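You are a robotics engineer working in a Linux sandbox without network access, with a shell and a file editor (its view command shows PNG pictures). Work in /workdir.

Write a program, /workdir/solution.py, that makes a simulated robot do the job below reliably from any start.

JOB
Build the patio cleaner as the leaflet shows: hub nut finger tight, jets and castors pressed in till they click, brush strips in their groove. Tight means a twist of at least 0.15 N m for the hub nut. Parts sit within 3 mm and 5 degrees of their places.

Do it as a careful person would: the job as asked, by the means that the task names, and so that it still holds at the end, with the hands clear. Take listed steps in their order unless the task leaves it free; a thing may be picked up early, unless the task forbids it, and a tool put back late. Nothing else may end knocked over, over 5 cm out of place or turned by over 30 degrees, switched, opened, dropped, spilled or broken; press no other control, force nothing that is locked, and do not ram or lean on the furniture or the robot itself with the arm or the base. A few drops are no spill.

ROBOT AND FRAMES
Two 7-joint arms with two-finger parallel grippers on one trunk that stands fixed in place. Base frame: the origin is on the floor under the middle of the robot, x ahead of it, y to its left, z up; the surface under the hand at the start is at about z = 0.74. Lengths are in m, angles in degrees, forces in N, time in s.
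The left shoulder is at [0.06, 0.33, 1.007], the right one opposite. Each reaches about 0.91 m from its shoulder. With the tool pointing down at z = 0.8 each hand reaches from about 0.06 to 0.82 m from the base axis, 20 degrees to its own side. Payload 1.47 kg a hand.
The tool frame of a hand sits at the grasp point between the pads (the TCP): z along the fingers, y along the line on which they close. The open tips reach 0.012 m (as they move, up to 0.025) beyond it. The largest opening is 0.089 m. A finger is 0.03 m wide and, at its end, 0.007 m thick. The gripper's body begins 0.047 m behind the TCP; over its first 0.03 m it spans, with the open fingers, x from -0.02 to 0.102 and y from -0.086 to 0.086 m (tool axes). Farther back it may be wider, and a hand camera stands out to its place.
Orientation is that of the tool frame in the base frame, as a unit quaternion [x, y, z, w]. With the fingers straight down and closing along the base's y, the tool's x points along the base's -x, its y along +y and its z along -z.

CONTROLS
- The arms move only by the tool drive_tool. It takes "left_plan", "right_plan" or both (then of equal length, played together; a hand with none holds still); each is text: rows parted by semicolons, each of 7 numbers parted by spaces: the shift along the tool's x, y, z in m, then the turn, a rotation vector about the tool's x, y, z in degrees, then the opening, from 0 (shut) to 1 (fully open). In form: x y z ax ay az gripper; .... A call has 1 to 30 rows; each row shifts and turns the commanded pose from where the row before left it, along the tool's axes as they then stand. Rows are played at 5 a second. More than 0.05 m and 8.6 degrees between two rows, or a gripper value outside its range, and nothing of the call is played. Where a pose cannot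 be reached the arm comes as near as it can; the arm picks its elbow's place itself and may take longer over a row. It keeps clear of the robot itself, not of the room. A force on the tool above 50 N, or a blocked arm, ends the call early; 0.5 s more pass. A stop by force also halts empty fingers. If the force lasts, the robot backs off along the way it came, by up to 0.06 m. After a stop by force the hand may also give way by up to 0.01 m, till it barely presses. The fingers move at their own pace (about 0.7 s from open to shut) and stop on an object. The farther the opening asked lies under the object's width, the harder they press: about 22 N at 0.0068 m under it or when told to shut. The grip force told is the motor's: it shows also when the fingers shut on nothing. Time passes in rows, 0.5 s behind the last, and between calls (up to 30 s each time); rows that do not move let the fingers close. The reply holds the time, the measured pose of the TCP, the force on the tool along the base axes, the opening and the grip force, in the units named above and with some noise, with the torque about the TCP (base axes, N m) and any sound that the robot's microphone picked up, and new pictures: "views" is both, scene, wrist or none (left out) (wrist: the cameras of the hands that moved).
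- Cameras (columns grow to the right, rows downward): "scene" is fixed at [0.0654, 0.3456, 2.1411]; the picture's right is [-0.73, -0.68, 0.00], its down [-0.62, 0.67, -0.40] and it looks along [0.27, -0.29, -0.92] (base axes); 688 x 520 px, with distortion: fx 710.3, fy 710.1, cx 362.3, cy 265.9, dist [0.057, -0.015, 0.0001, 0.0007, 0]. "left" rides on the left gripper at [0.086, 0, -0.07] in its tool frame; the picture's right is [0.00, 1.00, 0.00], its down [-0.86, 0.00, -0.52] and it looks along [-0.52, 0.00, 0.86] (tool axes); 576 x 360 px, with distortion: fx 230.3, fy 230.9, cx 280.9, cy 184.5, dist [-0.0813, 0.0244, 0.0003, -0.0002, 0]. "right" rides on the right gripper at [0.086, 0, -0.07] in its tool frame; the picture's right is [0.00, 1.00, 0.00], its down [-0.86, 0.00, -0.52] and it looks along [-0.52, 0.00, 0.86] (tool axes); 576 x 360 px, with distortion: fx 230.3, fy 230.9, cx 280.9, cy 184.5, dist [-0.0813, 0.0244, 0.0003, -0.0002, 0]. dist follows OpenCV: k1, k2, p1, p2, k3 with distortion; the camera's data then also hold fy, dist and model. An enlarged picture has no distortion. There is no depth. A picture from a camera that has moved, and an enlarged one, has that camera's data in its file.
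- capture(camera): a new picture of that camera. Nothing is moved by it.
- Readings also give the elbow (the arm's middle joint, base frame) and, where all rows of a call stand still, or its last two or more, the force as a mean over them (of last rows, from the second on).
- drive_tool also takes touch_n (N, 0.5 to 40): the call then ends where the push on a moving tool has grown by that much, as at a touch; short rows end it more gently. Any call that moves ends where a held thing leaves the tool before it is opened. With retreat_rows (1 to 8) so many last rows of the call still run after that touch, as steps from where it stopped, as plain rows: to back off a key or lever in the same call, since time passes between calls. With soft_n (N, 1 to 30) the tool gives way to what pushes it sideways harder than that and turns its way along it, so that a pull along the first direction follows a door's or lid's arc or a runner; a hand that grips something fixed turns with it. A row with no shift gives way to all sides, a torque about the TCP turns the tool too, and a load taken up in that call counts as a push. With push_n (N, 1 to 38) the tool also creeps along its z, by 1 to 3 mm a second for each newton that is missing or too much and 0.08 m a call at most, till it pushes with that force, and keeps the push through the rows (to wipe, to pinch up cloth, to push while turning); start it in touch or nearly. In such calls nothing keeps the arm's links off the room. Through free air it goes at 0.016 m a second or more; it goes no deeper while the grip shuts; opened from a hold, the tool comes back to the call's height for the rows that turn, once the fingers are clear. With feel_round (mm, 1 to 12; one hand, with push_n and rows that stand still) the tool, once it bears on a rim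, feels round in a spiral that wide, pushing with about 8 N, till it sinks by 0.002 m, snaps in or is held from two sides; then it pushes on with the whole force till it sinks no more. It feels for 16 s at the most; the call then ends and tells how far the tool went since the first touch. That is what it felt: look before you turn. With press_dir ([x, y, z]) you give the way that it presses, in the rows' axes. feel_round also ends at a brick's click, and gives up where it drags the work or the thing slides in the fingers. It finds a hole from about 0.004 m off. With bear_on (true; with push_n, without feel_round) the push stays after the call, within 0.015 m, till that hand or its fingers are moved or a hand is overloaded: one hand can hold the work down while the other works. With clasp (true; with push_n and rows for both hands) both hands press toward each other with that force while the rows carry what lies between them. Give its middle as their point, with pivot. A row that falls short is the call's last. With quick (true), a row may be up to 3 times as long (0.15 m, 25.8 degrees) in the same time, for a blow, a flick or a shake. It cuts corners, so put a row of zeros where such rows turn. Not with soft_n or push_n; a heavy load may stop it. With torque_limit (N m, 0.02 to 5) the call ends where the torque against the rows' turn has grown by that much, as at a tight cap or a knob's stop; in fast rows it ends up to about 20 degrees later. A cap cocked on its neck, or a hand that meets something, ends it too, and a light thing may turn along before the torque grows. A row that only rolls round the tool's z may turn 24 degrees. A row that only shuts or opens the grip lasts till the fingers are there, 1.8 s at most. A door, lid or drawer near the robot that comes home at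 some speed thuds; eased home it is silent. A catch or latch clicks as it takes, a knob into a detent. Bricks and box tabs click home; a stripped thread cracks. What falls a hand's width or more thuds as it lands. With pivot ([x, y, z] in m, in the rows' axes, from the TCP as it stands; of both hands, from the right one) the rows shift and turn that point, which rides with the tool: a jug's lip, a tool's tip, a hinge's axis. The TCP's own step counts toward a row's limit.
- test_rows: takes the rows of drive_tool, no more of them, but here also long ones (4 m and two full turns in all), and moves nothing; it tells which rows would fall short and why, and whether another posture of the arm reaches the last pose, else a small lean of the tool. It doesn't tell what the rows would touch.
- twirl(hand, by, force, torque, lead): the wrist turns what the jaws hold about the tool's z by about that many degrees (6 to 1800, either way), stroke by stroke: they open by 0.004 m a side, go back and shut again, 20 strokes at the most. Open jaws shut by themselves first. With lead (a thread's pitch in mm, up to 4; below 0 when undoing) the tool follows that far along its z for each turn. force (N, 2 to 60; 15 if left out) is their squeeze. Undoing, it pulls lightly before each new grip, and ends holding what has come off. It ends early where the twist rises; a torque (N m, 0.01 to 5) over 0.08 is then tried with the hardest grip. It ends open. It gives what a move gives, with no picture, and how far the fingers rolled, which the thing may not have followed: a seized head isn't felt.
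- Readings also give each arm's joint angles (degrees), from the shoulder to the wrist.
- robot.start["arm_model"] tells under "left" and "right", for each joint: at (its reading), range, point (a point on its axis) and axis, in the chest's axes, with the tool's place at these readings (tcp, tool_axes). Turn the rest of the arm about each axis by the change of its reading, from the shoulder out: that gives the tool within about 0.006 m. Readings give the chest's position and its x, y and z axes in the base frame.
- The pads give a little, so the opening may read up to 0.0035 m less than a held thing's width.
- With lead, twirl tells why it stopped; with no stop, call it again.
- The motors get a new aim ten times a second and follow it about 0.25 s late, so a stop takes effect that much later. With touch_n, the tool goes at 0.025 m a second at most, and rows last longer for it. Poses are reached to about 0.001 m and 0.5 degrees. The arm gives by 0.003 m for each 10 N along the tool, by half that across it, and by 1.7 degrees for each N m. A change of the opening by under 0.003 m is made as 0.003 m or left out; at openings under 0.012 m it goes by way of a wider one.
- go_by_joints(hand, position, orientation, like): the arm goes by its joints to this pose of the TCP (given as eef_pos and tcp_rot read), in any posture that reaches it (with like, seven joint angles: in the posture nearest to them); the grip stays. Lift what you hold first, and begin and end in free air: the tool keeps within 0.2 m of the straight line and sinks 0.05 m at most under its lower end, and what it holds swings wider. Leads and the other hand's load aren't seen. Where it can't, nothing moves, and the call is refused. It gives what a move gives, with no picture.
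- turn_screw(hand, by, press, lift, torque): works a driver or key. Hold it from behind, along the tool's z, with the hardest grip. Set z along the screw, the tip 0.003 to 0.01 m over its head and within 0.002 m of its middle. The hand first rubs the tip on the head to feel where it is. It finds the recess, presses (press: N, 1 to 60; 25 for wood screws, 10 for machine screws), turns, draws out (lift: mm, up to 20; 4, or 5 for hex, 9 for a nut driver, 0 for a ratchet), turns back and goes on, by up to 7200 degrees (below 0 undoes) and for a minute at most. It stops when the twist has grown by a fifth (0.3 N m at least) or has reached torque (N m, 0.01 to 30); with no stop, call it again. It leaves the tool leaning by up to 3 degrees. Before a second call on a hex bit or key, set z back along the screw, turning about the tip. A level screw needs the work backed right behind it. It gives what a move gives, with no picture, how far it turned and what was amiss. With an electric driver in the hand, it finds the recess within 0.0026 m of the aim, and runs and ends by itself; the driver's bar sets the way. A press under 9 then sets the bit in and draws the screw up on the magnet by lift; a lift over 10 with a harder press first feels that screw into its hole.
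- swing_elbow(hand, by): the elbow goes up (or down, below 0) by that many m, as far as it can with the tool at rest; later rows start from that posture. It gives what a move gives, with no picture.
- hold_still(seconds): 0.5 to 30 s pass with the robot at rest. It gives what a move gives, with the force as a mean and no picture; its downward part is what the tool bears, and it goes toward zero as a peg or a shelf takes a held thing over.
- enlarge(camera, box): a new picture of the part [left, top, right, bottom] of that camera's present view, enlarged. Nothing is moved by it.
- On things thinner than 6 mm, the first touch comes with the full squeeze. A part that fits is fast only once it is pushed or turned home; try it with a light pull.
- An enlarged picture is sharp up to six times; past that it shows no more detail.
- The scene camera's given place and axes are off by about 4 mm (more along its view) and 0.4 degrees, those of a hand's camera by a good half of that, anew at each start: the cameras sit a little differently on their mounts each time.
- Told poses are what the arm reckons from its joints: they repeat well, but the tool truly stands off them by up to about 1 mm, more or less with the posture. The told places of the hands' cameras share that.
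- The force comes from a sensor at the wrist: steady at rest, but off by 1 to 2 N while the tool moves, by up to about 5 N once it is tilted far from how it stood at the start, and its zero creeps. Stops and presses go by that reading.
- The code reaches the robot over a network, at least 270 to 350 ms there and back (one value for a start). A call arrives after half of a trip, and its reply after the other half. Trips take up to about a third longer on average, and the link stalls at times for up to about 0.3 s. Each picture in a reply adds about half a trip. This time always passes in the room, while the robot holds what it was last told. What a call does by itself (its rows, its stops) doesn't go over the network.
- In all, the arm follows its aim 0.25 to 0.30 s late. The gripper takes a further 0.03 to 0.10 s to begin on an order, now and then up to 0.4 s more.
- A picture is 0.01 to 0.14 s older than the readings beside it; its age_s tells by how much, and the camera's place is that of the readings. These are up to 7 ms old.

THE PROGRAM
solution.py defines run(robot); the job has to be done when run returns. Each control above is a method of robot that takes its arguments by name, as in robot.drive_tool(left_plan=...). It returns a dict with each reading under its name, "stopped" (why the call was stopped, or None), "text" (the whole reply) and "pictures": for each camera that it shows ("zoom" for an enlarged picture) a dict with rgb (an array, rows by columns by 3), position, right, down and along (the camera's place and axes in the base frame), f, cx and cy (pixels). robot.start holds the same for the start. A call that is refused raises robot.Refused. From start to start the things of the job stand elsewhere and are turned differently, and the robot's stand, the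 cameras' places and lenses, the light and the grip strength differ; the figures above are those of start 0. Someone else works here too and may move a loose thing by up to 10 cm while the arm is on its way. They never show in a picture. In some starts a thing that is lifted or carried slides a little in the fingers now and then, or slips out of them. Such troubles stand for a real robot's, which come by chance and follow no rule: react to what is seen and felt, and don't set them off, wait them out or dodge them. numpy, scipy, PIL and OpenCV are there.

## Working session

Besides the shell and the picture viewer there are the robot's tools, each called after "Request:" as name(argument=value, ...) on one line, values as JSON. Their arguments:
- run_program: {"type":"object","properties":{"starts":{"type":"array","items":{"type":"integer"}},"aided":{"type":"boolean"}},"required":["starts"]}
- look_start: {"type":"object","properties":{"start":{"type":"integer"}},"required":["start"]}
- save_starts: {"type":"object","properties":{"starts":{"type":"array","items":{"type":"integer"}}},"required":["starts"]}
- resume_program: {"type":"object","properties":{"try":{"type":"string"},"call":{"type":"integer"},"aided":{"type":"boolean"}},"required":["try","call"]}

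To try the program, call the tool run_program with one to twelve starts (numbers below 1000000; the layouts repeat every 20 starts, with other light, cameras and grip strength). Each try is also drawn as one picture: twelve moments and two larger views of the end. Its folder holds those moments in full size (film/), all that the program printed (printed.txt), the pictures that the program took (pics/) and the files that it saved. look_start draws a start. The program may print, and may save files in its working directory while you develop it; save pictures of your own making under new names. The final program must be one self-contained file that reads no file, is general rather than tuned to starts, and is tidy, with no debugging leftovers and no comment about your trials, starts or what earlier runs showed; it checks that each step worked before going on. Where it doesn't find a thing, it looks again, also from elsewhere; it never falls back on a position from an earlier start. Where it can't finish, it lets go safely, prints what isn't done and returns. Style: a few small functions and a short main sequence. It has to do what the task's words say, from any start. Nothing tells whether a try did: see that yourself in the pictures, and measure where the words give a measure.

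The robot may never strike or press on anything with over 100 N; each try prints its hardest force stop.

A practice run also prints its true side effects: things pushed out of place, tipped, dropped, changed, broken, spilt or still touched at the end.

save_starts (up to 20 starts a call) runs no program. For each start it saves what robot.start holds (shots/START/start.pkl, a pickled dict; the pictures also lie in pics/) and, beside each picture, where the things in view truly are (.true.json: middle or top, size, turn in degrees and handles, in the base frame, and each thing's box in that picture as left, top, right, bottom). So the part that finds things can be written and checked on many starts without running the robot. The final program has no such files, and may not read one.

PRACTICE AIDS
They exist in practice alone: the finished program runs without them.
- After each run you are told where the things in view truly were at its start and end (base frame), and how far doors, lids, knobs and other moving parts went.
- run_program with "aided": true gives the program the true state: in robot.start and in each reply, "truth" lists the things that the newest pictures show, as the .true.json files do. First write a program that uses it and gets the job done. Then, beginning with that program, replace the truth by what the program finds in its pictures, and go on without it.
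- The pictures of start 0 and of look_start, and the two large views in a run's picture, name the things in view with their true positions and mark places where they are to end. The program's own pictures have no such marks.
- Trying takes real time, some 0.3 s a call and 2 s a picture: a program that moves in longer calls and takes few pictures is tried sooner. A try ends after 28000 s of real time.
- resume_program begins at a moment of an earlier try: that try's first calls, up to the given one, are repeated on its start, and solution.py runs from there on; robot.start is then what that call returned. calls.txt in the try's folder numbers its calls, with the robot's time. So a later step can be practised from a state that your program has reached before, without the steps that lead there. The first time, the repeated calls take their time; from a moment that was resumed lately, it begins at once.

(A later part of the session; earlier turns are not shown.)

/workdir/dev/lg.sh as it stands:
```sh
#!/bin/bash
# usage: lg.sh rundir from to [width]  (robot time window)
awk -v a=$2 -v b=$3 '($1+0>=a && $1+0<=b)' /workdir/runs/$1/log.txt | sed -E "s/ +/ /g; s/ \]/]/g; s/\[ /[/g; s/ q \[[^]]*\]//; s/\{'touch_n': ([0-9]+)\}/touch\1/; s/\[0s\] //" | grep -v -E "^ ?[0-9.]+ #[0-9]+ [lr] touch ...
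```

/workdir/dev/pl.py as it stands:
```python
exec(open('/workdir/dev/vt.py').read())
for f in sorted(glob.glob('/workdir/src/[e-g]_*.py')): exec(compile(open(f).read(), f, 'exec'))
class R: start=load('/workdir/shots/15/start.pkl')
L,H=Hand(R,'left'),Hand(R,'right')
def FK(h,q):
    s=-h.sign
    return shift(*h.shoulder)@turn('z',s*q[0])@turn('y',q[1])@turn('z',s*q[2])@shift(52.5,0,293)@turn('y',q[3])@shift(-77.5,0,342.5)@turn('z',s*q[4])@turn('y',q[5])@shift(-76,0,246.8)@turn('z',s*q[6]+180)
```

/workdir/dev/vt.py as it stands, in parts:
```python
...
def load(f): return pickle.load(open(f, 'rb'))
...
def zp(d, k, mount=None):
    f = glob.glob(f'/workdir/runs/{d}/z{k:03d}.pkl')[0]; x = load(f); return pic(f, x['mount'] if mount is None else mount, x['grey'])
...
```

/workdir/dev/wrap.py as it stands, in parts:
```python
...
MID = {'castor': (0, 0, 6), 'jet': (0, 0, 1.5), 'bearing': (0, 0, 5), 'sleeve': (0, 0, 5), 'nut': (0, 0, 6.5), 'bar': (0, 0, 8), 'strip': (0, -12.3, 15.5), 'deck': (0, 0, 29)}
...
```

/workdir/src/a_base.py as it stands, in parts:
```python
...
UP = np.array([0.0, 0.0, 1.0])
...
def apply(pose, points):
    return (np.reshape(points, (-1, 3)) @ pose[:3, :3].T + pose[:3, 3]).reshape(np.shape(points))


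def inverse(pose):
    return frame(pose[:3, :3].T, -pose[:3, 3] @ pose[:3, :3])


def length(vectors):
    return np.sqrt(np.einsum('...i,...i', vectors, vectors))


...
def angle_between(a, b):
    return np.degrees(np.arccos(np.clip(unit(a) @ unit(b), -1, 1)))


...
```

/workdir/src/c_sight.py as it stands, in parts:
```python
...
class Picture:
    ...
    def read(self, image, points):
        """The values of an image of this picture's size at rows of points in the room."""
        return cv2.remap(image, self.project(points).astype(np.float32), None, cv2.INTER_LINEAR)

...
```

View /workdir/pics/a.png

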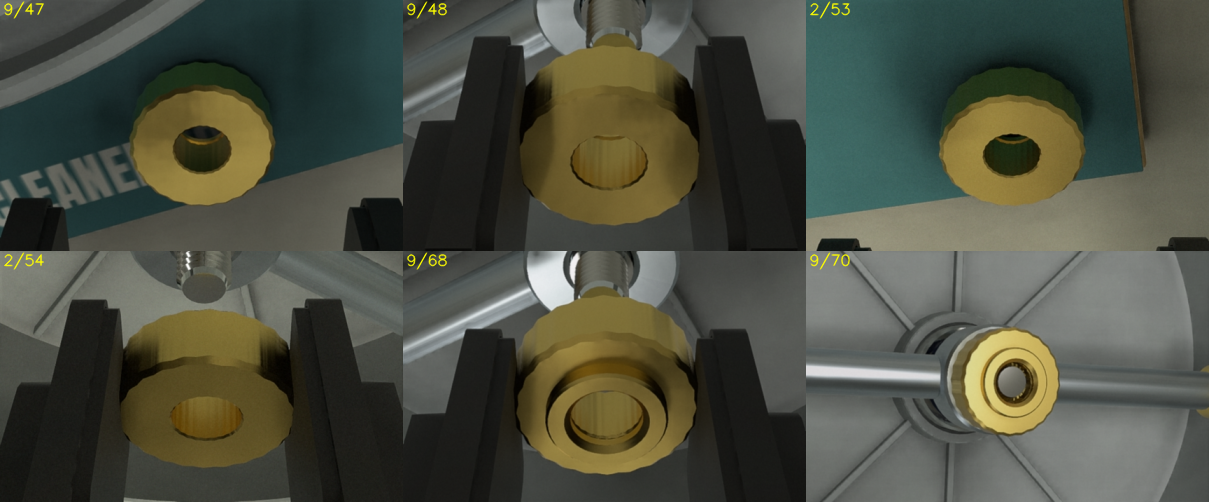

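```bash
cd /workdir && cat dev/hs.py | head -50; python3 - <<'E'
import pickle
d=pickle.load(open('runs/018_start9/z048.pkl','rb')); print({k:v for k,v in d.items() if k not in('rgb','truth')}); print([t for t in d['truth'] if 'nut' in t['name']])
E
dev/lg.sh 018_start9 360 402 260 | head -30; awk '($1+0>=403 && $1+0<=425)' runs/018_start2/log.txt | sed -E "s/ +/ /g" | cut -c1-250
```

```text
exec(open('/workdir/dev/pl.py').read())
def held_cases(kind,pat='0[01][09]*'):
    for f in sorted(glob.glob(f'/workdir/runs/{pat}/held*.pkl')):
        st=load(f)
        if st['kind']!=kind: continue
        d=f.split('/')[-2]; k=int(f[-7:-4]); p=zp(d,k)
        if not p.truth: continue
        first=not os.path.exists(f[:-7]+'%03d.pkl'%(k-2)) and not os.path.exists(f[:-7]+'%03d.pkl'%(k-1))
        yield d,k,st,p,first
if __name__=='__main__':
    ims=[]
    for d,k,st,p,first in held_cases('strip'):
        if not first or st['width']>15: continue
        S=SHAPES['strip']; g=st['guess']; pt=[p.from_tool()]; pivot=np.array([0,0,fingertips(st['width'])-6])
        r=[fit(pt,S,about(pivot,turn('y',a))@g,(1,.3,1,.5,.5,.5)) for a in (-12,-8,-4,0,4,8,12)]
        print(d[-7:],k,'guess',vs('strip',p.tool@g,p),'| q',np.array([x[1] for x in r]),'| fit0',vs('strip',p.tool@r[3][0],p))
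        if len(ims)<6 and k%2==0: ims.append(overlay(p,[(S,p.tool@r[3][0])],.9,text=f'{d[-4:]} {k}'))
    sheet(ims,3)
{'position': array([0.5683, 0.0557, 0.9172]), 'right': array([-5.328e-01, -8.463e-01,  1.000e-04]), 'down': array([-0.7236,  0.4556,  0.5185]), 'along': array([-0.4389,  0.2762, -0.855 ]), 'f': 1127.7, 'cx': 289.8, 'cy': -65.9, 'age_s': 0.051, 'k': 48, 'mount': array([[-1.05563103e-04, -8.55886235e-01, -5.17164134e-01,
         8.60019762e+01],
       [ 9.99999940e-01, -2.61683331e-04,  2.28956451e-04,
         3.72795747e-02],
       [-3.31293908e-04, -5.17164079e-01,  8.55886211e-01,
        -7.02696987e+01],
       [ 0.00000000e+00,  0.00000000e+00,  0.00000000e+00,
         1.00000000e+00]]), 'grey': array([4.907296, 4.93386 , 4.905488], dtype=float32)}
[{'name': 'hub nut', 'centre': [0.496, 0.102, 0.828], 'size': [0.028, 0.027, 0.013], 'yaw': 77.0, 'tilt': 1, 'foot_top_z': [0.821, 0.835]}]
 361.7 pick z47 #153 ok w27.0 fit q0.76 d [-0.2 -0.3 -0. 0.1 -0. 0.]
 364.5 measure_held z48 #155 nut [494 102 827] err [-2.2 -0. -1.1] tilt 2/1 yaw -59.8/77.0 q0.66 slide [-2.1 0.6 1.7 -0.1 -1.6 -0.]
 364.5 follow_deck z49 #156 True deck [495 100 779] err [-0.6 -0.9 0.4] tilt 0/0 yaw -0.1/-90.0
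 364.5 line_up z49 #156 [1s] l [497 100 833] lean 2 cam+2 roll -5
 369.1 #158 l touch4 [497. 99.8 834.] w27.0 F [0.7 -0.6 0.] ['touched']
 369.1 lower_in z49 #158 True off [0.2 0. 0.6]
 399.7 #166 l twirl {'by': 720, 'force': 15, 'torque': 0.25, 'lead': 1.5} [495.1 99.9 833.5] w0.0 F [0.9 -1. 0.1] ['fingers rolled: 160.0', 'strokes: 2', 'stopped: the grip shut on nothing']
 403.5 measure_held z54 #170 [0s] nut [444 -53 828] err [-2.4 -2.9 -1.2] tilt 2/0 yaw -135.0/-73.0 q0.65 slide [-3.1 0.6 2.1 -0.2 -1.4 0.1]
 403.5 follow_deck z55 #171 [0s] True deck [446 -51 779] err [-0.5 -0.8 -0.3] tilt 0/0 yaw 0.3/-90.0
 403.5 line_up z55 #171 [1s] r [451 -47 835] lean 9 cam-9 roll -2
 408.3 #173 r {'touch_n': 4} [450.8 -45.7 836.5] w26.9 F [-0.2 -0.5 0.2] q [ 40 18 -4 115 2 55 0] ['touched']
 408.3 lower_in z55 #173 [0s] True off [0.2 1.1 1.7]
 418.4 #179 r {'touch_n': 4} [445.7 -50. 835.6] w38.1 F [-0.2 -0.2 -0.2] q [ 40 12 -4 125 1 43 -1] []
 423.3 screw_down z55 #182 [0s] False
```

```bash
cd /workdir && cat dev/pl.py; cat > dev/h2.py <<'E'
exec(open('/workdir/dev/pl.py').read())
def cases(kind,pat='01[0-9]*'):
    for f in sorted(glob.glob(f'/workdir/runs/{pat}/held*.pkl')):
        st=load(f)
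        if st['kind']!=kind: continue
        d=f.split('/')[-2]; k=int(f[-7:-4]); p=zp(d,k)
        if not p.truth: continue
        first=not os.path.exists(f[:-7]+'%03d.pkl'%(k-2)) and not os.path.exists(f[:-7]+'%03d.pkl'%(k-1))
        T=[t for t in p.truth if kind in t['name']]
        if not T: continue
        c=apply(p.tool@st['pose'],MID[kind]); t=min(T,key=lambda t:length(np.array(t['centre'])*1000-c))
        yield d,k,st,p,first,t,apply(inverse(p.tool),np.array(t['centre'])*1000)
if __name__=='__main__':
  for kind in sys.argv[1].split(','):
    G=[];F=[]
    for d,k,st,p,first,t,tc in cases(kind):
        if not first: continue
        g=apply(st['guess'],MID[kind])-tc; f=apply(st['pose'],MID[kind])-tc
        G.append(g);F.append(f)
        if np.abs(g).max()>2.2 or np.abs(f).max()>2.2: print('  ',d[-7:],k,'w%.1f'%st['width'],'guess err',g,'fit err',f,'tilt g%.0f f%.0f t%d'%(angle_between((p.tool@st['guess'])[:3,2],UP),angle_between((p.tool@st['pose'])[:3,2],UP),t['tilt']))
    G,F=np.array(G),np.array(F); print(kind,len(G),'guess med',np.median(G,0),'mad',1.48*np.median(np.abs(G-np.median(G,0)),0),'fit med',np.median(F,0),'mad',1.48*np.median(np.abs(F-np.median(F,0)),0))
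E
OMP_NUM_THREADS=1 python3 dev/h2.py nut,bearing,sleeve,bar,jet,castor,strip
```

```text
exec(open('/workdir/dev/vt.py').read())
for f in sorted(glob.glob('/workdir/src/[e-g]_*.py')): exec(compile(open(f).read(), f, 'exec'))
class R: start=load('/workdir/shots/15/start.pkl')
L,H=Hand(R,'left'),Hand(R,'right')
def FK(h,q):
    s=-h.sign
    return shift(*h.shoulder)@turn('z',s*q[0])@turn('y',q[1])@turn('z',s*q[2])@shift(52.5,0,293)@turn('y',q[3])@shift(-77.5,0,342.5)@turn('z',s*q[4])@turn('y',q[5])@shift(-76,0,246.8)@turn('z',s*q[6]+180)
   start10 48 w26.9 guess err [-0.8  -0.12  0.05] fit err [-2.88 -0.4   1.76] tilt g0 f1 t1
   start10 53 w26.9 guess err [-1.    0.18  0.28] fit err [-2.45 -0.12  1.62] tilt g0 f1 t0
   start17 48 w26.5 guess err [ 0.41 -0.39  0.51] fit err [-1.69  0.22  2.25] tilt g0 f1 t0
   _start3 50 w26.2 guess err [-1.51 -0.17 -0.52] fit err [-3.23  0.6   0.89] tilt g0 f2 t1
   _start2 54 w26.9 guess err [-0.43  0.54 -0.28] fit err [-3.35  1.07  1.76] tilt g0 f2 t0
nut 36 guess med [0.03 0.   0.2 ] mad [0.7  0.71 0.73] fit med [-1.32  0.2   0.66] mad [0.8  0.84 0.75]
   _start5 27 w31.9 guess err [ 1.   -0.96  2.27] fit err [ 1.62 -0.1   0.81] tilt g0 f0 t1
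bearing 37 guess med [-0.32  0.03  0.4 ] mad [0.6  0.59 0.81] fit med [-0.4   0.23  0.17] mad [0.77 0.65 0.52]
   _start1 41 w21.5 guess err [-0.76 -0.7   0.64] fit err [-1.48 -0.51  2.45] tilt g0 f1 t0
sleeve 34 guess med [-0.11 -0.06  0.12] mad [0.49 0.69 0.73] fit med [-1.01  0.23  0.85] mad [0.63 0.62 0.49]
bar 34 guess med [-0.28 -0.1   0.23] mad [0.73 0.69 0.52] fit med [-0.06 -0.18 -0.13] mad [0.89 0.73 0.44]
   start15 57 w16.8 guess err [-0.05  0.37 -2.35] fit err [-1.42  0.45  0.1 ] tilt g0 f1 t0
   start15 66 w23.7 guess err [-1.38 -0.12 -0.75] fit err [-2.53 -0.    1.46] tilt g93 f91 t93
   start15 70 w17.6 guess err [ 0.57  0.52 -0.43] fit err [-2.51  0.56  1.91] tilt g2 f5 t1
   _start5 86 w17.3 guess err [0.02 1.44 0.05] fit err [ 1.98  2.22 -0.91] tilt g1 f1 t1
   _start0 65 w17.1 guess err [-2.34  0.67 -1.36] fit err [-0.29  0.23 -0.39] tilt g1 f2 t1
   start11 76 w17.6 guess err [ 3.32  0.15 -0.88] fit err [ 0.8   0.23 -0.97] tilt g0 f1 t0
jet 103 guess med [-0.2   0.02  0.23] mad [0.97 0.57 0.68] fit med [-0.42  0.17  0.07] mad [1.05 0.75 0.67]
   start15 90 w25.6 guess err [ 0.76  0.17 -2.29] fit err [-0.11  0.21 -0.55] tilt g0 f2 t2
   start17 108 w25.7 guess err [ 1.37 -0.56  0.97] fit err [2.2  0.04 0.47] tilt g0 f1 t1
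   _start5 118 w25.6 guess err [-0.99 -0.35 -3.13] fit err [0.01 0.42 0.64] tilt g0 f1 t1
   _start8 121 w26.0 guess err [2.79 0.79 0.13] fit err [ 2.25  1.15 -0.39] tilt g0 f1 t0
   _start0 87 w25.5 guess err [-0.25 -0.33 -2.68] fit err [-0.86 -0.9   0.09] tilt g0 f1 t0
   start11 116 w26.0 guess err [-0.64  0.11  0.08] fit err [ 1.43  0.23 -2.69] tilt g0 f1 t1
castor 100 guess med [-0.32  0.04  0.03] mad [0.99 0.61 0.88] fit med [-0.27  0.22 -0.01] mad [1.03 0.71 0.75]
   start15 144 w30.8 guess err [-1.53 -0.12 -0.54] fit err [-4.97 -0.97  1.93] tilt g35 f36 t35
   start15 148 w30.8 guess err [-0.88  0.45 -0.26] fit err [-3.67 -0.42  3.77] tilt g35 f36 t35
   _start3 151 w8.4 guess err [-0.53 -3.02  1.34] fit err [-0.72 -1.81  1.16] tilt g0 f1 t1
   _start5 153 w7.6 guess err [ 0.56 -0.6  -3.25] fit err [-0.04 -0.19 -3.1 ] tilt g0 f0 t4
   _start5 173 w8.4 guess err [ 0.01 -1.24  3.61] fit err [-0.32 -1.08  4.43] tilt g0 f0 t1
   _start7 149 w7.3 guess err [ 0.78  1.84 -7.82] fit err [ 2.26  1.77 -7.52] tilt g0 f0 t3
strip 96 guess med [-0.05  0.01  0.3 ] mad [0.67 1.03 0.61] fit med [-0.12  0.04  0.4 ] mad [0.86 0.63 0.72]
```

```bash
cd /workdir && grep -h -B1 -H "held thing left" runs/01[0-8]_start*/log.txt | sed -E "s/ +/ /g; s/runs.//; s/.log.txt//; s/ q \[[^]]*\]//; s/the commanded pose.*//" | cut -c1-190
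```

```text
014_start17- 788.5 pick z70 #288 [0s] ok w17.3 fit q0.62 d [-0.7 -0.4 -0.1 0. -0. -0.2]
014_start17: 794.2 #289 l {} [519.7 -82.4 859.1] w0.0 F [-1. -0.7 0.6] ['stopped in row 24 (left hand): the held thing left the tool; 
--
014_start8- 418.5 pick z53 #175 [0s] ok w28.1 fit q0.79 d [-0.1 0.4 0.1 0. 0.1 -0. ]
014_start8: 420.2 #176 r {} [ 398.2 -333.7 860.2] w0.0 F [-0.5 0.3 0. ] ['stopped in row 5 (right hand): the held thing left the tool; 
--
014_start8-1503.5 pick z144 #588 [0s] ok w25.5 fit q0.64 d [-0.6 1.4 -0. -0.5 -0.7 0.1]
014_start8:1506.1 #589 r {} [ 494.4 -266.3 860.8] w0.0 F [-1. 1.3 -0.7] ['stopped in row 9 (right hand): the held thing left the tool; 
--
018_start0- 351.4 #152 r {'touch_n': 4} [ 402.9 -396.6 776.3] w37.5 F [ 0.3 0.1 -0.6] []
018_start0: 354.4 #154 r {} [ 402.7 -396.6 788.2] w0.0 F [ 0.3 0.3 -0.6] ['stopped in row 3 (right hand): the held thing left the tool; 
--
018_start6-1603.3 pick z149 #644 [0s] ok w7.5 fit q0.50 d [ 0. -0.2 -0.1 0.1 0. 0.3]
018_start6:1606.3 #645 l {} [383.2 1. 858.7] w0.0 F [ 0.2 -0.1 0.9] ['stopped in row 10 (left hand): the held thing left the tool; 
--
018_start7- 707.8 pick z67 #263 [0s] ok w17.1 fit q0.77 d [-0.1 0.1 -0.1 0. 0. 0.1]
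018_start7: 710.5 #264 r {} [ 538.4 -197.8 860.8] w0.0 F [-0.3 0.3 0. ] ['stopped in row 9 (right hand): the held thing left the tool; 
--
018_start8- 997.4 line_up z90 #366 [0s] LOST
018_start8: 999.8 #367 l {} [ 453.8 -284.5 878.5] w0.0 F [-0.5 0.7 0. ] ['stopped in row 3 (left hand): the held thing left the tool; 
--
018_start8-1154.7 pick z103 #436 [0s] ok w25.3 fit q0.71 d [-0. 0.1 0.1 0. 0.4 -0.2]
018_start8:1158.5 #437 r {} [ 431.7 -397.7 859.6] w0.0 F [-0.5 0.7 -1. ] ['stopped in row 12 (right hand): the held thing left the tool; 
--
018_start8-1317.1 pick z119 #505 [0s] ok w25.5 fit q0.72 d [-0. 0.2 0.2 -0.2 0.3 -0.1]
018_start8:1322.2 #506 r {} [ 414.3 -254. 860.3] w0.0 F [-0.9 1.1 -0.4] ['stopped in row 21 (right hand): the held thing left the tool; 
--
018_start9- 541.6 #225 l {'touch_n': 4} [495.2 100.5 832.2] w39.1 F [ 0.7 -0.7 0. ] []
018_start9: 543.6 #226 l {} [496. 100.6 834.4] w0.0 F [ 0.7 -0.5 1. ] ['stopped in row 1 (left hand): the held thing left the tool; 
```

```bash
cd /workdir && dev/lg.sh 018_start6 1560 2000 240 | grep -v " scan " | head -60
```

```text
1565.4 follow_deck z146 #631 [3s] True deck [495 1 779] err [0.5 1.1 0.1] tilt 0/0 yaw -1.0/-91.0
1565.4 look_at_seat z146 #631 [4s] strip [496 100 800] err [0.4 1.1 0.2] tilt 0/0 yaw -1.1/-1.0 q0.61 off [0.2 0.3 0.6] []
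1565.4 install z146 #631 [7s] ======== strip True
1580.6 inspect z148 #635 [5s] strip [336 274 766] err [0.1 0.3 -0.4] tilt 0/0 yaw 73.9/74.0 q0.60
1580.6 choose_way z148 #636 c1.4 l [324 278 788] lean 0 cam+0 roll -95 w8+10 in hand [0. -0. 16.8]
1603.3 pick z149 #644 ok w7.5 fit q0.50 d [0. -0.2 -0.1 0.1 0. 0.3]
1606.3 #645 l {} [383.2 1. 858.7] w0.0 F [0.2 -0.1 0.9] ['stopped in row 10 (left hand): the held thing left the tool; the commanded pose is now the measured one']
1606.3 travel z149 #645 SHORT l [384 3 844] lean 0 cam+0 roll -46 miss [-0.4 -2. 14.6 0. 0.2 -0.1]
1606.3 line_up z149 #645 LOST
1629.3 inspect z153 #654 [2s] strip [594 283 766] err [0.1 1.2 -0.2] tilt 0/0 yaw 94.1/95.0 q0.62
1629.3 choose_way z153 #655 c1.1 l [582 282 788] lean 0 cam+0 roll -81 w8+10 in hand [-0. 0. 16.8]
1647.9 pick z154 #663 ok w8.1 fit q0.54 d [0.4 -0.2 -0.1 0.1 0.1 0.3]
1651.5 measure_held z155 #665 strip [395 3 822] err [0.1 0.7 0.4] tilt 1/0 yaw 89.1/89.0 q0.35 slide [0.3 0.2 0.2 0.6 -0.4 -0.1]
1651.5 follow_deck z156 #666 [1s] True deck [495 1 779] err [0.9 0.8 0.] tilt 0/0 yaw -1.1/-91.0
1651.5 line_up z156 #666 [1s] l [385 3 822] lean 1 cam+0 roll -46
1657.5 #668 l touch6 [385. 2.8 821.9] w8.1 F [0.3 0.2 0.7] ['touched']
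1657.5 lower_in z156 #668 True off [0.4 -0.6 -0.]
1677.2 follow_deck z160 #678 [4s] True deck [495 1 779] err [0.9 0.6 0.3] tilt 0/0 yaw -1.0/-91.0
1677.2 look_at_seat z160 #678 [4s] strip [396 3 801] err [0.3 0.8 1.2] tilt 1/0 yaw 88.9/89.0 q0.56 off [0.2 0.4 1.4] []
1677.2 install z160 #678 [17s] ======== strip True
```

```bash
cd /workdir && dev/lg.sh 018_start6 1677 1900 300 | head -20; python3 - <<'E'
import pickle,glob
for f in sorted(glob.glob('/workdir/runs/018_start6/z*.pkl'))[150:175]:
    d=pickle.load(open(f,'rb')); T=[t for t in d['truth'] if 'strip' in t['name'] and t['centre'][2]<0.79 and t['centre'][1]<0.15]
    if T: print(f[-8:],T)
E
```

```text
1677.2 follow_deck z160 #678 [4s] True deck [495 1 779] err [0.9 0.6 0.3] tilt 0/0 yaw -1.0/-91.0
1677.2 look_at_seat z160 #678 [4s] strip [396 3 801] err [0.3 0.8 1.2] tilt 1/0 yaw 88.9/89.0 q0.56 off [0.2 0.4 1.4] []
1677.2 install z160 #678 [17s] ======== strip True
1731.1 scan z169 #698 [14s] 
1799.0 scan z178 #728 [16s] 
1858.6 scan z187 #750 [17s] 
z151.pkl [{'name': 'brush strip', 'centre': [0.329, 0.046, 0.766], 'size': [0.145, 0.031, 0.031], 'yaw': 127.0, 'tilt': 180, 'foot_top_z': [0.75, 0.781]}]
z152.pkl [{'name': 'brush strip', 'centre': [0.329, 0.046, 0.766], 'size': [0.145, 0.031, 0.031], 'yaw': 127.0, 'tilt': 180, 'foot_top_z': [0.75, 0.781]}]
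z153.pkl [{'name': 'brush strip', 'centre': [0.329, 0.046, 0.766], 'size': [0.145, 0.031, 0.031], 'yaw': 127.0, 'tilt': 180, 'foot_top_z': [0.75, 0.781]}]
z154.pkl [{'name': 'brush strip', 'centre': [0.329, 0.046, 0.766], 'size': [0.145, 0.031, 0.031], 'yaw': 127.0, 'tilt': 180, 'foot_top_z': [0.75, 0.781]}]
z155.pkl [{'name': 'brush strip', 'centre': [0.329, 0.046, 0.766], 'size': [0.145, 0.031, 0.031], 'yaw': 127.0, 'tilt': 180, 'foot_top_z': [0.75, 0.781]}]
z156.pkl [{'name': 'brush strip', 'centre': [0.329, 0.046, 0.766], 'size': [0.145, 0.031, 0.031], 'yaw': 127.0, 'tilt': 180, 'foot_top_z': [0.75, 0.781]}]
z157.pkl [{'name': 'brush strip', 'centre': [0.329, 0.046, 0.766], 'size': [0.145, 0.031, 0.031], 'yaw': 127.0, 'tilt': 180, 'foot_top_z': [0.75, 0.781]}]
z158.pkl [{'name': 'brush strip', 'centre': [0.329, 0.046, 0.766], 'size': [0.145, 0.031, 0.031], 'yaw': 127.0, 'tilt': 180, 'foot_top_z': [0.75, 0.781]}]
z159.pkl [{'name': 'brush strip', 'centre': [0.329, 0.046, 0.766], 'size': [0.145, 0.031, 0.031], 'yaw': 127.0, 'tilt': 180, 'foot_top_z': [0.75, 0.781]}]
z160.pkl [{'name': 'brush strip', 'centre': [0.329, 0.046, 0.766], 'size': [0.145, 0.031, 0.031], 'yaw': 127.0, 'tilt': 180, 'foot_top_z': [0.75, 0.781]}]
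z161.pkl [{'name': 'brush strip', 'centre': [0.329, 0.046, 0.766], 'size': [0.145, 0.031, 0.031], 'yaw': 127.0, 'tilt': 180, 'foot_top_z': [0.75, 0.781]}]
z162.pkl [{'name': 'brush strip', 'centre': [0.329, 0.046, 0.766], 'size': [0.145, 0.031, 0.031], 'yaw': 127.0, 'tilt': 180, 'foot_top_z': [0.75, 0.781]}]
z163.pkl [{'name': 'brush strip', 'centre': [0.329, 0.046, 0.766], 'size': [0.145, 0.031, 0.031], 'yaw': 127.0, 'tilt': 180, 'foot_top_z': [0.75, 0.781]}]
z164.pkl [{'name': 'brush strip', 'centre': [0.329, 0.046, 0.766], 'size': [0.145, 0.031, 0.031], 'yaw': 127.0, 'tilt': 180, 'foot_top_z': [0.75, 0.781]}]
z165.pkl [{'name': 'brush strip', 'centre': [0.329, 0.046, 0.766], 'size': [0.145, 0.031, 0.031], 'yaw': 127.0, 'tilt': 180, 'foot_top_z': [0.75, 0.781]}]
z166.pkl [{'name': 'brush strip', 'centre': [0.329, 0.046, 0.766], 'size': [0.145, 0.031, 0.031], 'yaw': 127.0, 'tilt': 180, 'foot_top_z': [0.75, 0.781]}]
z167.pkl [{'name': 'brush strip', 'centre': [0.329, 0.046, 0.766], 'size': [0.145, 0.031, 0.031], 'yaw': 127.0, 'tilt': 180, 'foot_top_z': [0.75, 0.781]}]
z168.pkl [{'name': 'brush strip', 'centre': [0.329, 0.046, 0.766], 'size': [0.145, 0.031, 0.031], 'yaw': 127.0, 'tilt': 180, 'foot_top_z': [0.75, 0.781]}]
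z169.pkl [{'name': 'brush strip', 'centre': [0.329, 0.046, 0.766], 'size': [0.145, 0.031, 0.031], 'yaw': 127.0, 'tilt': 180, 'foot_top_z': [0.75, 0.781]}]
z170.pkl [{'name': 'brush strip', 'centre': [0.329, 0.046, 0.766], 'size': [0.145, 0.031, 0.031], 'yaw': 127.0, 'tilt': 180, 'foot_top_z': [0.75, 0.781]}]
z171.pkl [{'name': 'brush strip', 'centre': [0.329, 0.046, 0.766], 'size': [0.145, 0.031, 0.031], 'yaw': 127.0, 'tilt': 180, 'foot_top_z': [0.75, 0.781]}]
z172.pkl [{'name': 'brush strip', 'centre': [0.329, 0.046, 0.766], 'size': [0.145, 0.031, 0.031], 'yaw': 127.0, 'tilt': 180, 'foot_top_z': [0.75, 0.781]}]
z173.pkl [{'name': 'brush strip', 'centre': [0.329, 0.046, 0.766], 'size': [0.145, 0.031, 0.031], 'yaw': 127.0, 'tilt': 180, 'foot_top_z': [0.75, 0.781]}]
z174.pkl [{'name': 'brush strip', 'centre': [0.329, 0.046, 0.766], 'size': [0.145, 0.031, 0.031], 'yaw': 127.0, 'tilt': 180, 'foot_top_z': [0.75, 0.781]}]
z175.pkl [{'name': 'brush strip', 'centre': [0.329, 0.046, 0.766], 'size': [0.145, 0.031, 0.031], 'yaw': 127.0, 'tilt': 180, 'foot_top_z': [0.75, 0.781]}]
```

View /workdir/runs/018_start6/film.png

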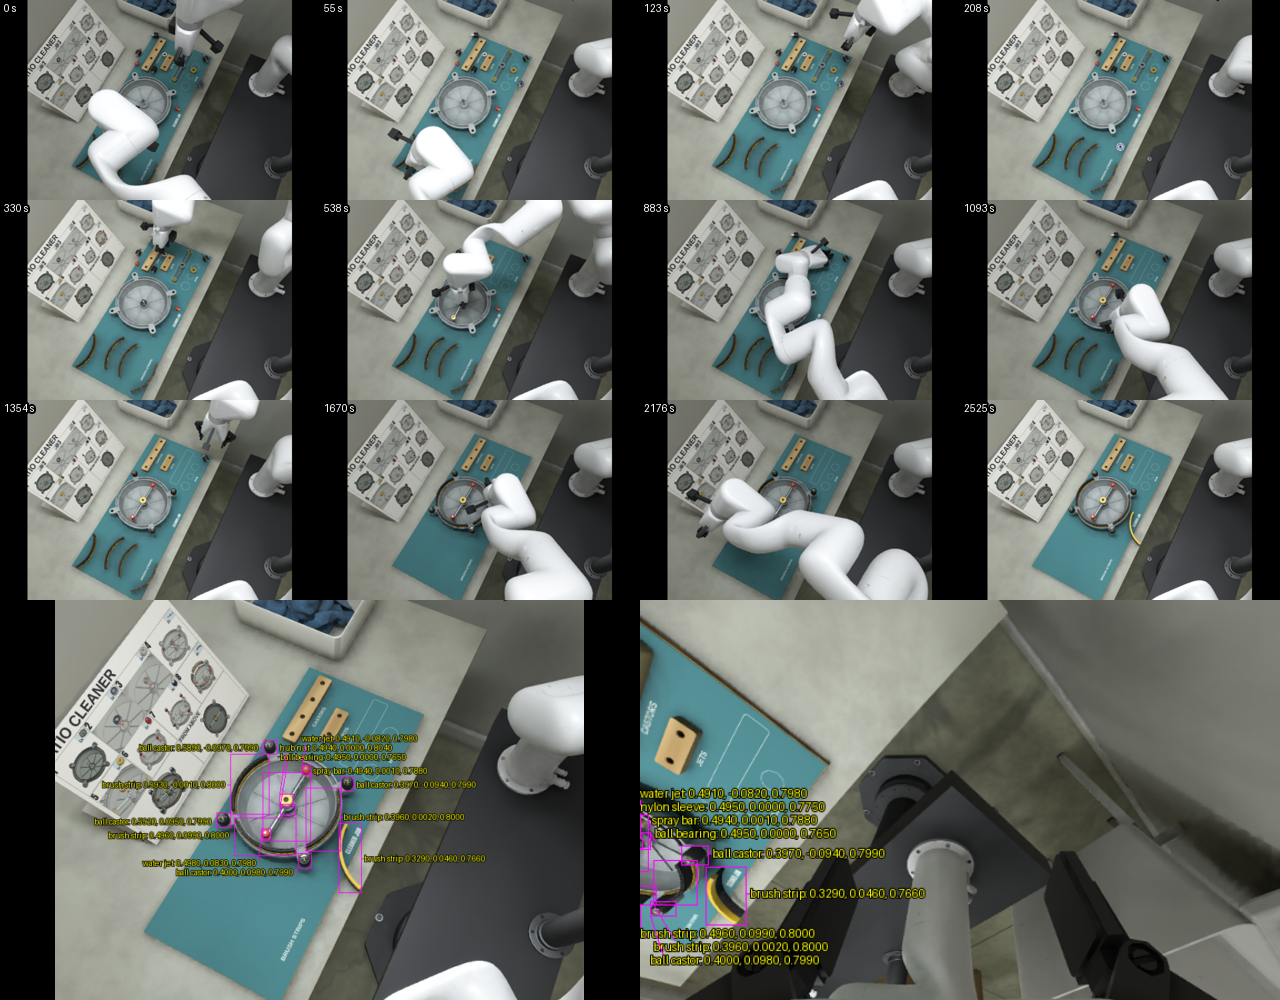

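```bash
cd /workdir && dev/lg.sh 018_start16 1690 2130 200 | grep -v -E " scan |touch[34] " | head -70
```

```text
1690.7 #671 l touch6 [623.5 -62.6 824.9] w25.9 F [-0.5 -0.7 -1.1] ['touched']
1693.7 #672 l {'push_n': 8} [624. -62.8 814.7] w25.9 F [-4.5 1.8 6.8] []
1693.7 lower_in z141 #672 True off [0.6 -0.4 -3.6]
1715.7 #683 l {'push_n': 14} [635.3 -48.4 844.2] w0.0 F [-1.4 0.8 14.5] []
1717.9 #684 l {'push_n': 19} [634.9 -47.3 843.8] w0.0 F [-3.6 3.4 20.3] ['heard: snap']
1719.1 press_home z141 #685 True
1734.4 follow_deck z145 #696 [3s] True deck [547 51 779] err [0.5 0.7 0.4] tilt 0/0 yaw -3.1/-93.0
1734.4 look_at_seat z145 #696 [4s] castor [637 -51 800] err [0. 0.5 0.8] tilt 0/0 yaw -48.1/-137.0 q0.63 off [-0.3 0.1 1.5] []
1734.4 install z145 #696 [9s] ======== castor True
1748.1 inspect z147 #700 [2s] strip [717 363 756] err [-0.4 0. 1.] tilt 90/92 yaw -93.0/-93.0 q0.69
1748.1 choose_way z147 #701 [1s] c28.4 l [713 303 784] lean 0 cam+0 roll 89 w31+10 in hand [60.3 5.5 40.1] RELAY l [590 494 780] lean 61 cam+0 roll 13
1765.2 pick z148 #709 ok w31.4 fit q0.68 d [-0.1 0.1 -0.1 0.2 -0.1 -0.1]
1777.9 release before z149 l [590 494 776] lean 61 cam+0 roll 13 w31.4 strip [654 504 762] err [0.4 0.8 1.] tilt 29/31 yaw -150.1/-150.0
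1779.7 release opened z150 l [591 493 777] lean 60 cam-0 roll 13 w39.0 strip [654 504 762] err [-10.6 18.8 7.] tilt 29/92 yaw -150.1/-150.0
1783.3 release back z151 l [551 471 790] lean 61 cam+0 roll 14 w40.0 strip [654 504 762] err [-10.6 18.8 7.] tilt 29/92 yaw -150.1/-150.0
1784.8 lay_down z151 #717 [1s] strip [660.1 493.8 740.] tilt 0 l [551 471 830] lean 61 cam+0 roll 14
1797.3 inspect z153 #722 [2s] strip [664 485 756] err [-1.1 0. 0.7] tilt 90/92 yaw -150.5/-150.0 q0.60
1797.3 choose_way z153 #723 [1s] c30.3 l [611 455 778] lean 0 cam-0 roll 17 w31+10 in hand [60.4 5.5 34.7] RELAY l [558 523 782] lean 61 cam+0 roll -21
1813.1 pick z154 #731 ok w30.7 fit q0.70 d [-0.2 -0.7 -0.1 0.5 0.1 -0.1]
1826.2 release before z155 l [558 524 776] lean 61 cam-0 roll -21 w30.7 strip [619 505 765] err [-0.2 0.6 -0.3] tilt 29/30 yaw -179.9/180.0
1828.0 release opened z156 l [559 523 777] lean 61 cam-0 roll -21 w37.8 strip [619 505 765] err [0.8 18.6 9.7] tilt 29/92 yaw -179.9/173.0
1831.7 release back z157 l [513 524 790] lean 61 cam-0 roll -23 w38.4 strip [619 505 765] err [0.8 18.6 9.7] tilt 29/92 yaw -179.9/173.0
1833.3 lay_down z157 #740 [1s] strip [618.8 493.2 740.] tilt 0 l [513 524 831] lean 61 cam-0 roll -23
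1844.4 inspect z159 #745 [2s] strip [617 487 756] err [-0.8 0.5 0.5] tilt 90/92 yaw 173.0/173.0 q0.57
1844.4 choose_way z159 #746 [1s] c38.2 l [677 479 778] lean 0 cam+0 roll -21 w31+10 in hand [-60.4 5.5 34.8] RELAY l [659 550 782] lean 61 cam-0 roll 10
1860.8 pick z160 #754 ok w31.4 fit q0.72 d [-0.1 0.1 -0. 0.7 0.1 -0.1]
1872.8 release before z161 l [512 551 776] lean 61 cam+0 roll 4 w31.4 strip [469 504 765] err [0.2 -0.2 -0.5] tilt 29/30 yaw -149.7/-150.0
1874.6 release opened z162 l [513 549 778] lean 61 cam-0 roll 4 w38.4 strip [469 504 765] err [-19.8 30.8 9.5] tilt 29/92 yaw -149.7/-141.0
1878.2 release back z163 l [550 573 791] lean 61 cam-0 roll 4 w39.0 strip [469 504 765] err [-19.8 30.8 9.5] tilt 29/92 yaw -149.7/-141.0
1879.8 lay_down z163 #762 [1s] strip [475. 493.9 740.] tilt 0 l [551 574 831] lean 61 cam+0 roll 4
1890.1 inspect z165 #767 [2s] NONE for strip [475. 494. 740.] q1.00
1911.8 inspect z169 #775 [2s] strip [489 473 756] err [-0.2 -0.1 0.6] tilt 90/92 yaw -140.7/-141.0 q0.56
1911.8 choose_way z169 #776 [1s] c42.4 l [536 511 778] lean 0 cam+0 roll 18 w31+10 in hand [-60.5 5.5 34.5] RELAY l [512 551 782] lean 61 cam+0 roll 4
1928.2 pick z170 #784 ok w30.7 fit q0.74 d [-0.4 0.3 -0.1 0.8 0.6 -0.]
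1939.3 release before z171 l [438 551 776] lean 61 cam-0 roll -0 w30.7 strip [396 504 765] err [0.7 -0.3 0.1] tilt 29/29 yaw -150.0/-150.0
1941.2 release opened z172 l [438 551 777] lean 61 cam-0 roll -0 w37.8 strip [396 504 765] err [-15.3 24.7 10.1] tilt 29/92 yaw -150.0/-149.0
1944.8 release back z173 l [477 573 791] lean 61 cam-0 roll -0 w38.4 strip [396 504 765] err [-15.3 24.7 10.1] tilt 29/92 yaw -150.0/-149.0
1946.4 lay_down z173 #792 [1s] strip [401.4 493.7 740.] tilt 0 l [477 573 830] lean 61 cam-0 roll -0
1956.6 inspect z175 #797 [2s] strip [410 479 756] err [-0.9 0.3 0.6] tilt 90/92 yaw -149.2/-149.0 q0.59
1956.6 choose_way z175 #798 [1s] c43.4 l [358 448 783] lean 0 cam-0 roll 9 w31+10 in hand [60.3 5.5 39.9] RELAY l [331 494 780] lean 61 cam-0 roll -1
1974.5 pick z176 #806 ok w31.4 fit q0.63 d [-0.3 -0.3 0. 0.2 0.1 0.2]
1988.0 release before z177 l [522 528 776] lean 61 cam+0 roll -23 w31.4 strip [582 504 762] err [0.3 0.3 1.3] tilt 29/30 yaw 179.8/-180.0
1989.8 release opened z178 l [523 527 777] lean 61 cam-0 roll -23 w38.4 strip [582 504 762] err [0.3 26.3 7.3] tilt 29/92 yaw 179.8/180.0
1993.4 release back z179 l [476 528 791] lean 61 cam-0 roll -25 w39.0 strip [582 504 762] err [0.3 26.3 7.3] tilt 29/92 yaw 179.8/180.0
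1994.9 lay_down z179 #815 [1s] strip [582.3 492.8 740.] tilt 0 l [477 528 831] lean 61 cam+0 roll -25
2006.1 inspect z181 #820 [2s] strip [582 479 755] err [-0.3 0.6 0.4] tilt 90/92 yaw 179.8/180.0 q0.56
2006.1 choose_way z181 #821 [1s] c52.2 l [642 478 778] lean 0 cam+0 roll -14 w31+10 in hand [-60.4 5.5 34.6] RELAY l [660 550 782] lean 61 cam-0 roll 10
2022.9 pick z182 #829 ok w31.4 fit q0.72 d [-0.2 0.4 -0. 0.6 -0.1 -0.1]
2036.2 release before z183 l [697 550 776] lean 61 cam+0 roll 11 w31.4 strip [655 503 765] err [0.9 0.3 -0.3] tilt 29/30 yaw -149.7/-150.0
2038.0 release opened z184 l [698 550 778] lean 61 cam+0 roll 11 w38.7 strip [655 503 765] err [-11.1 18.3 9.7] tilt 29/92 yaw -149.7/-150.0
2041.6 release back z185 l [736 572 790] lean 61 cam-0 roll 10 w39.0 strip [655 503 765] err [-11.1 18.3 9.7] tilt 29/92 yaw -149.7/-150.0
2043.9 lay_down z185 #838 [1s] strip [660.7 493.4 740.] tilt 0 l [736 573 831] lean 61 cam+0 roll 10
2055.4 inspect z187 #843 [2s] strip [666 485 756] err [-0.4 0. 0.5] tilt 90/92 yaw -149.9/-150.0 q0.59
2055.4 choose_way z187 #844 [1s] c54.3 l [613 455 778] lean 0 cam-0 roll 17 w31+10 in hand [60.4 5.5 34.7] RELAY l [592 490 782] lean 61 cam+0 roll 13
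2073.5 pick z188 #852 ok w30.7 fit q0.71 d [-0.1 -0.3 -0.1 0.3 0.1 0.]
2084.5 release before z189 l [333 490 774] lean 61 cam-0 roll -0 w30.7 strip [395 503 763] err [0.1 0.1 -0.2] tilt 29/30 yaw -149.9/-150.0
2086.2 release opened z190 l [333 490 775] lean 61 cam+0 roll -0 w38.1 strip [395 503 763] err [-7.9 22.1 7.8] tilt 29/92 yaw -149.9/-172.0
2089.8 release back z191 l [294 467 789] lean 61 cam-0 roll -0 w38.4 strip [395 503 763] err [-7.9 22.1 7.8] tilt 29/92 yaw -149.9/-172.0
2091.4 lay_down z191 #860 [1s] strip [400.8 493.2 740.] tilt 0 l [294 467 829] lean 61 cam-0 roll -0
2103.5 inspect z193 #865 [2s] strip [400 481 756] err [-2.5 -0.1 0.6] tilt 90/92 yaw -171.6/-172.0 q0.52
2103.5 choose_way z193 #866 [1s] c55.4 l [341 472 784] lean 0 cam+0 roll -18 w31+10 in hand [60.1 5.5 40.8] RELAY l [330 495 780] lean 61 cam+0 roll -1
2120.2 pick z194 #874 ok w30.7 fit q0.65 d [2. 0. -0.3 0.5 -0.2 0.2]
```

```bash
cd /workdir && dev/lg.sh 018_start16 560 1130 190 | grep -v -E " scan |follow_deck|measure_held" | head -90
```

```text
 563.5 pick z56 #174 ok w17.6 fit q0.75 d [-0. 0.2 0.2 -0. 0. 0.]
 574.3 #176 r touch3 [469.2 -260.9 778.6] w17.6 F [0.1 -0.2 0.7] ['touched']
 579.1 lay_down z56 #179 [1s] jet [465.7 -267. 759.] tilt 93 r [469 -261 859] lean 0 cam+0 roll -129
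 594.3 inspect z58 #184 [1s] jet [469 -267 759] err [-0.5 -0.6 0.2] tilt 93/93 yaw 150.3/-33.0 q0.65
 603.1 choose_way z58 #187 [2s] c16.0 l [478 -250 779] lean 60 cam+60 roll -65 w18+10 in hand [-10. 0. 22.]
 628.1 pick z59 #201 ok w17.3 fit q0.66 d [0.6 1.1 -0. -0.1 0.1 0.4]
 633.7 line_up z60 #203 l [550 110 820] lean 32 cam-32 roll -69
 637.9 #205 l touch6 [551.3 108.8 822.9] w17.3 F [0.3 0.4 1.1] ['touched']
 640.2 #206 l {'push_n': 8} [552.5 108.9 822.] w17.3 F [-0.1 0.4 8.6] []
 640.2 lower_in z60 #206 True off [2.5 -0.7 1.6]
 661.3 #217 l {'push_n': 14} [551. 131.5 815.7] w0.0 F [-0.8 1. 13.6] []
 662.3 press_home z60 #218 False
 678.9 look_at_seat z64 #229 [3s] jet [550 131 797] err [15.8 1.1 31.5] tilt 1/180 yaw -93.5/114.0 q0.34 off [-0.8 -0.6 0.1] ['bar -91.0']
 717.3 inspect z68 #243 [1s] jet [579 -302 759] err [-0.2 -1.3 -0.2] tilt 93/93 yaw -100.7/-115.0 q0.67
 726.0 choose_way z68 #246 [2s] c16.4 l [562 -299 777] lean 60 cam+60 roll 41 w18+10 in hand [-10. 0. 19.5]
 753.2 pick z69 #258 ok w17.6 fit q0.68 d [0.5 1.7 0.1 -0. -0.1 0.2]
 760.2 line_up z70 #260 l [550 113 818] lean 32 cam-32 roll -69
 764.1 lower_in z70 #262 True off [0. 0. 0.]
 779.2 #269 l {'push_n': 14} [552.1 131.5 829.] w0.0 F [-0.3 1.3 13.3] ['heard: snap']
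 780.3 press_home z70 #270 True
 795.6 look_at_seat z74 #281 [3s] jet [552 131 799] err [-0. 0.3 0.8] tilt 0/0 yaw 176.5/-104.0 q0.75 off [-0.2 -0.3 1.5] ['bar -92.0']
 795.6 install z74 #281 [25s] ======== jet True
 806.5 inspect z76 #285 [1s] jet [533 130 767] err [-0.6 0.3 1.] tilt 180/180 yaw -0.1/114.0 q0.75
 806.5 choose_way z76 #285 [3s] NONE
 813.2 shove z76 #286 [1s] jet from [533.4 130.3 768.5] by [0. 0. 0.] q0.1
 837.8 inspect z80 #295 [1s] jet [533 131 767] err [-0.5 0.5 1.1] tilt 180/180 yaw -0.0/114.0 q0.74
 837.8 choose_way z80 #296 [3s] c71.8 l [518 122 794] lean 20 cam+20 roll 52 w10+4 in hand [5.4 0. 36.3] RELAY l [658 246 791] lean 39 cam-36 roll 56
 854.9 pick z81 #304 ok w9.0 fit q0.65 d [-0.1 0.1 -0.1 0. -0.1 0.]
 868.4 lay_down z81 #309 jet [654.6 230.1 763.2] tilt 180 l [635 247 867] lean 20 cam+20 roll -32
 884.6 inspect z83 #318 [1s] jet [656 229 763] err [-0.3 0.4 0.6] tilt 180/180 yaw 2.1/45.0 q0.71
 884.6 choose_way z83 #319 [4s] c54.6 l [655 226 779] lean 10 cam-10 roll -88 w18+10 in hand [0. -0. 22.] RELAY l [655 244 780] lean 48 cam+48 roll -82
 903.2 pick z84 #327 ok w17.6 fit q0.78 d [0.2 0.3 -0.1 0.1 0. 0.]
 915.0 #329 l {} [574.2 472.2 809.2] w17.6 F [1.9 -1.3 1.8] ['stopped in row 17 (left hand): the force on the tool passed its limit at 50 N (the readings are from after the stop); the comman
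 927.3 #333 l {} [574.6 471.4 807.8] w17.6 F [0.8 0.4 -0.1] ['stopped in row 2 (left hand): the force on the tool passed its limit at 50 N (the readings are from after the stop); the command
 931.3 travel z84 #335 SHORT l [573 471 788] lean 68 cam-66 roll 94 miss [-127.5 -34.9 219.3 71.4 -24.4 -81.6]
 960.8 #340 l touch3 [555.9 465.8 787.5] w17.6 F [-0.4 -1.7 1.7] ['touched']
 965.5 lay_down z84 #343 [1s] jet [561.5 454.3 749.] tilt 93 l [546 485 855] lean 59 cam-54 roll 80
 977.1 inspect z86 #348 [1s] jet [567 448 752] err [-0.2 0.4 0.1] tilt 180/180 yaw 1.0/-83.0 q0.65
 977.1 choose_way z86 #349 [3s] c58.3 l [570 442 780] lean 20 cam-20 roll -78 w10+10 in hand [4.6 0. 34.3] RELAY l [600 468 774] lean 39 cam+36 roll -32
 994.5 pick z87 #357 ok w9.0 fit q0.76 d [-0.3 0.3 -0.2 0.1 0. -0.]
1003.9 #359 l touch3 [477.9 457.1 780.4] w9.0 F [0.1 0. 0.1] ['touched']
1008.6 lay_down z87 #362 [1s] jet [470.4 456.5 753.2] tilt 180 l [486 458 859] lean 20 cam-20 roll -12
1019.9 inspect z89 #367 [1s] jet [471 456 752] err [-0.5 -0.2 -0.] tilt 180/180 yaw -0.2/-13.0 q0.72
1019.9 choose_way z89 #368 [3s] c60.8 l [470 454 771] lean 30 cam+30 roll 48 w18+10 in hand [-10. 0. 22.] RELAY l [484 464 775] lean 28 cam-28 roll 12
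1038.9 pick z90 #376 ok w17.6 fit q0.80 d [0.2 0.2 -0.2 -0.1 0. -0.]
1052.9 lay_down z90 #381 [1s] jet [399.5 457.8 749.] tilt 93 l [420 471 852] lean 28 cam-28 roll 6
1068.7 inspect z92 #390 [1s] jet [405 462 749] err [-0.5 -0.6 0.1] tilt 93/93 yaw -59.5/-59.0 q0.62
1068.7 choose_way z92 #391 [2s] c46.1 l [400 460 768] lean 0 cam+0 roll 10 w18+10 in hand [-0. -0. 19.5] RELAY l [393 454 769] lean 0 cam-0 roll 10
1085.8 pick z93 #399 ok w17.9 fit q0.72 d [-0.4 0.1 -0.1 0. -0.1 0.1]
1099.0 lay_down z93 #404 [1s] jet [398.6 96. 759.] tilt 93 l [392 96 859] lean 0 cam-0 roll 35
1109.7 inspect z95 #409 [1s] jet [397 102 760] err [0.1 0. 0.6] tilt 93/93 yaw -88.3/-91.0 q0.66
1109.7 choose_way z95 #410 [2s] c19.0 l [387 102 781] lean 40 cam-40 roll -143 w18+10 in hand [10. -0. 19.5]
```

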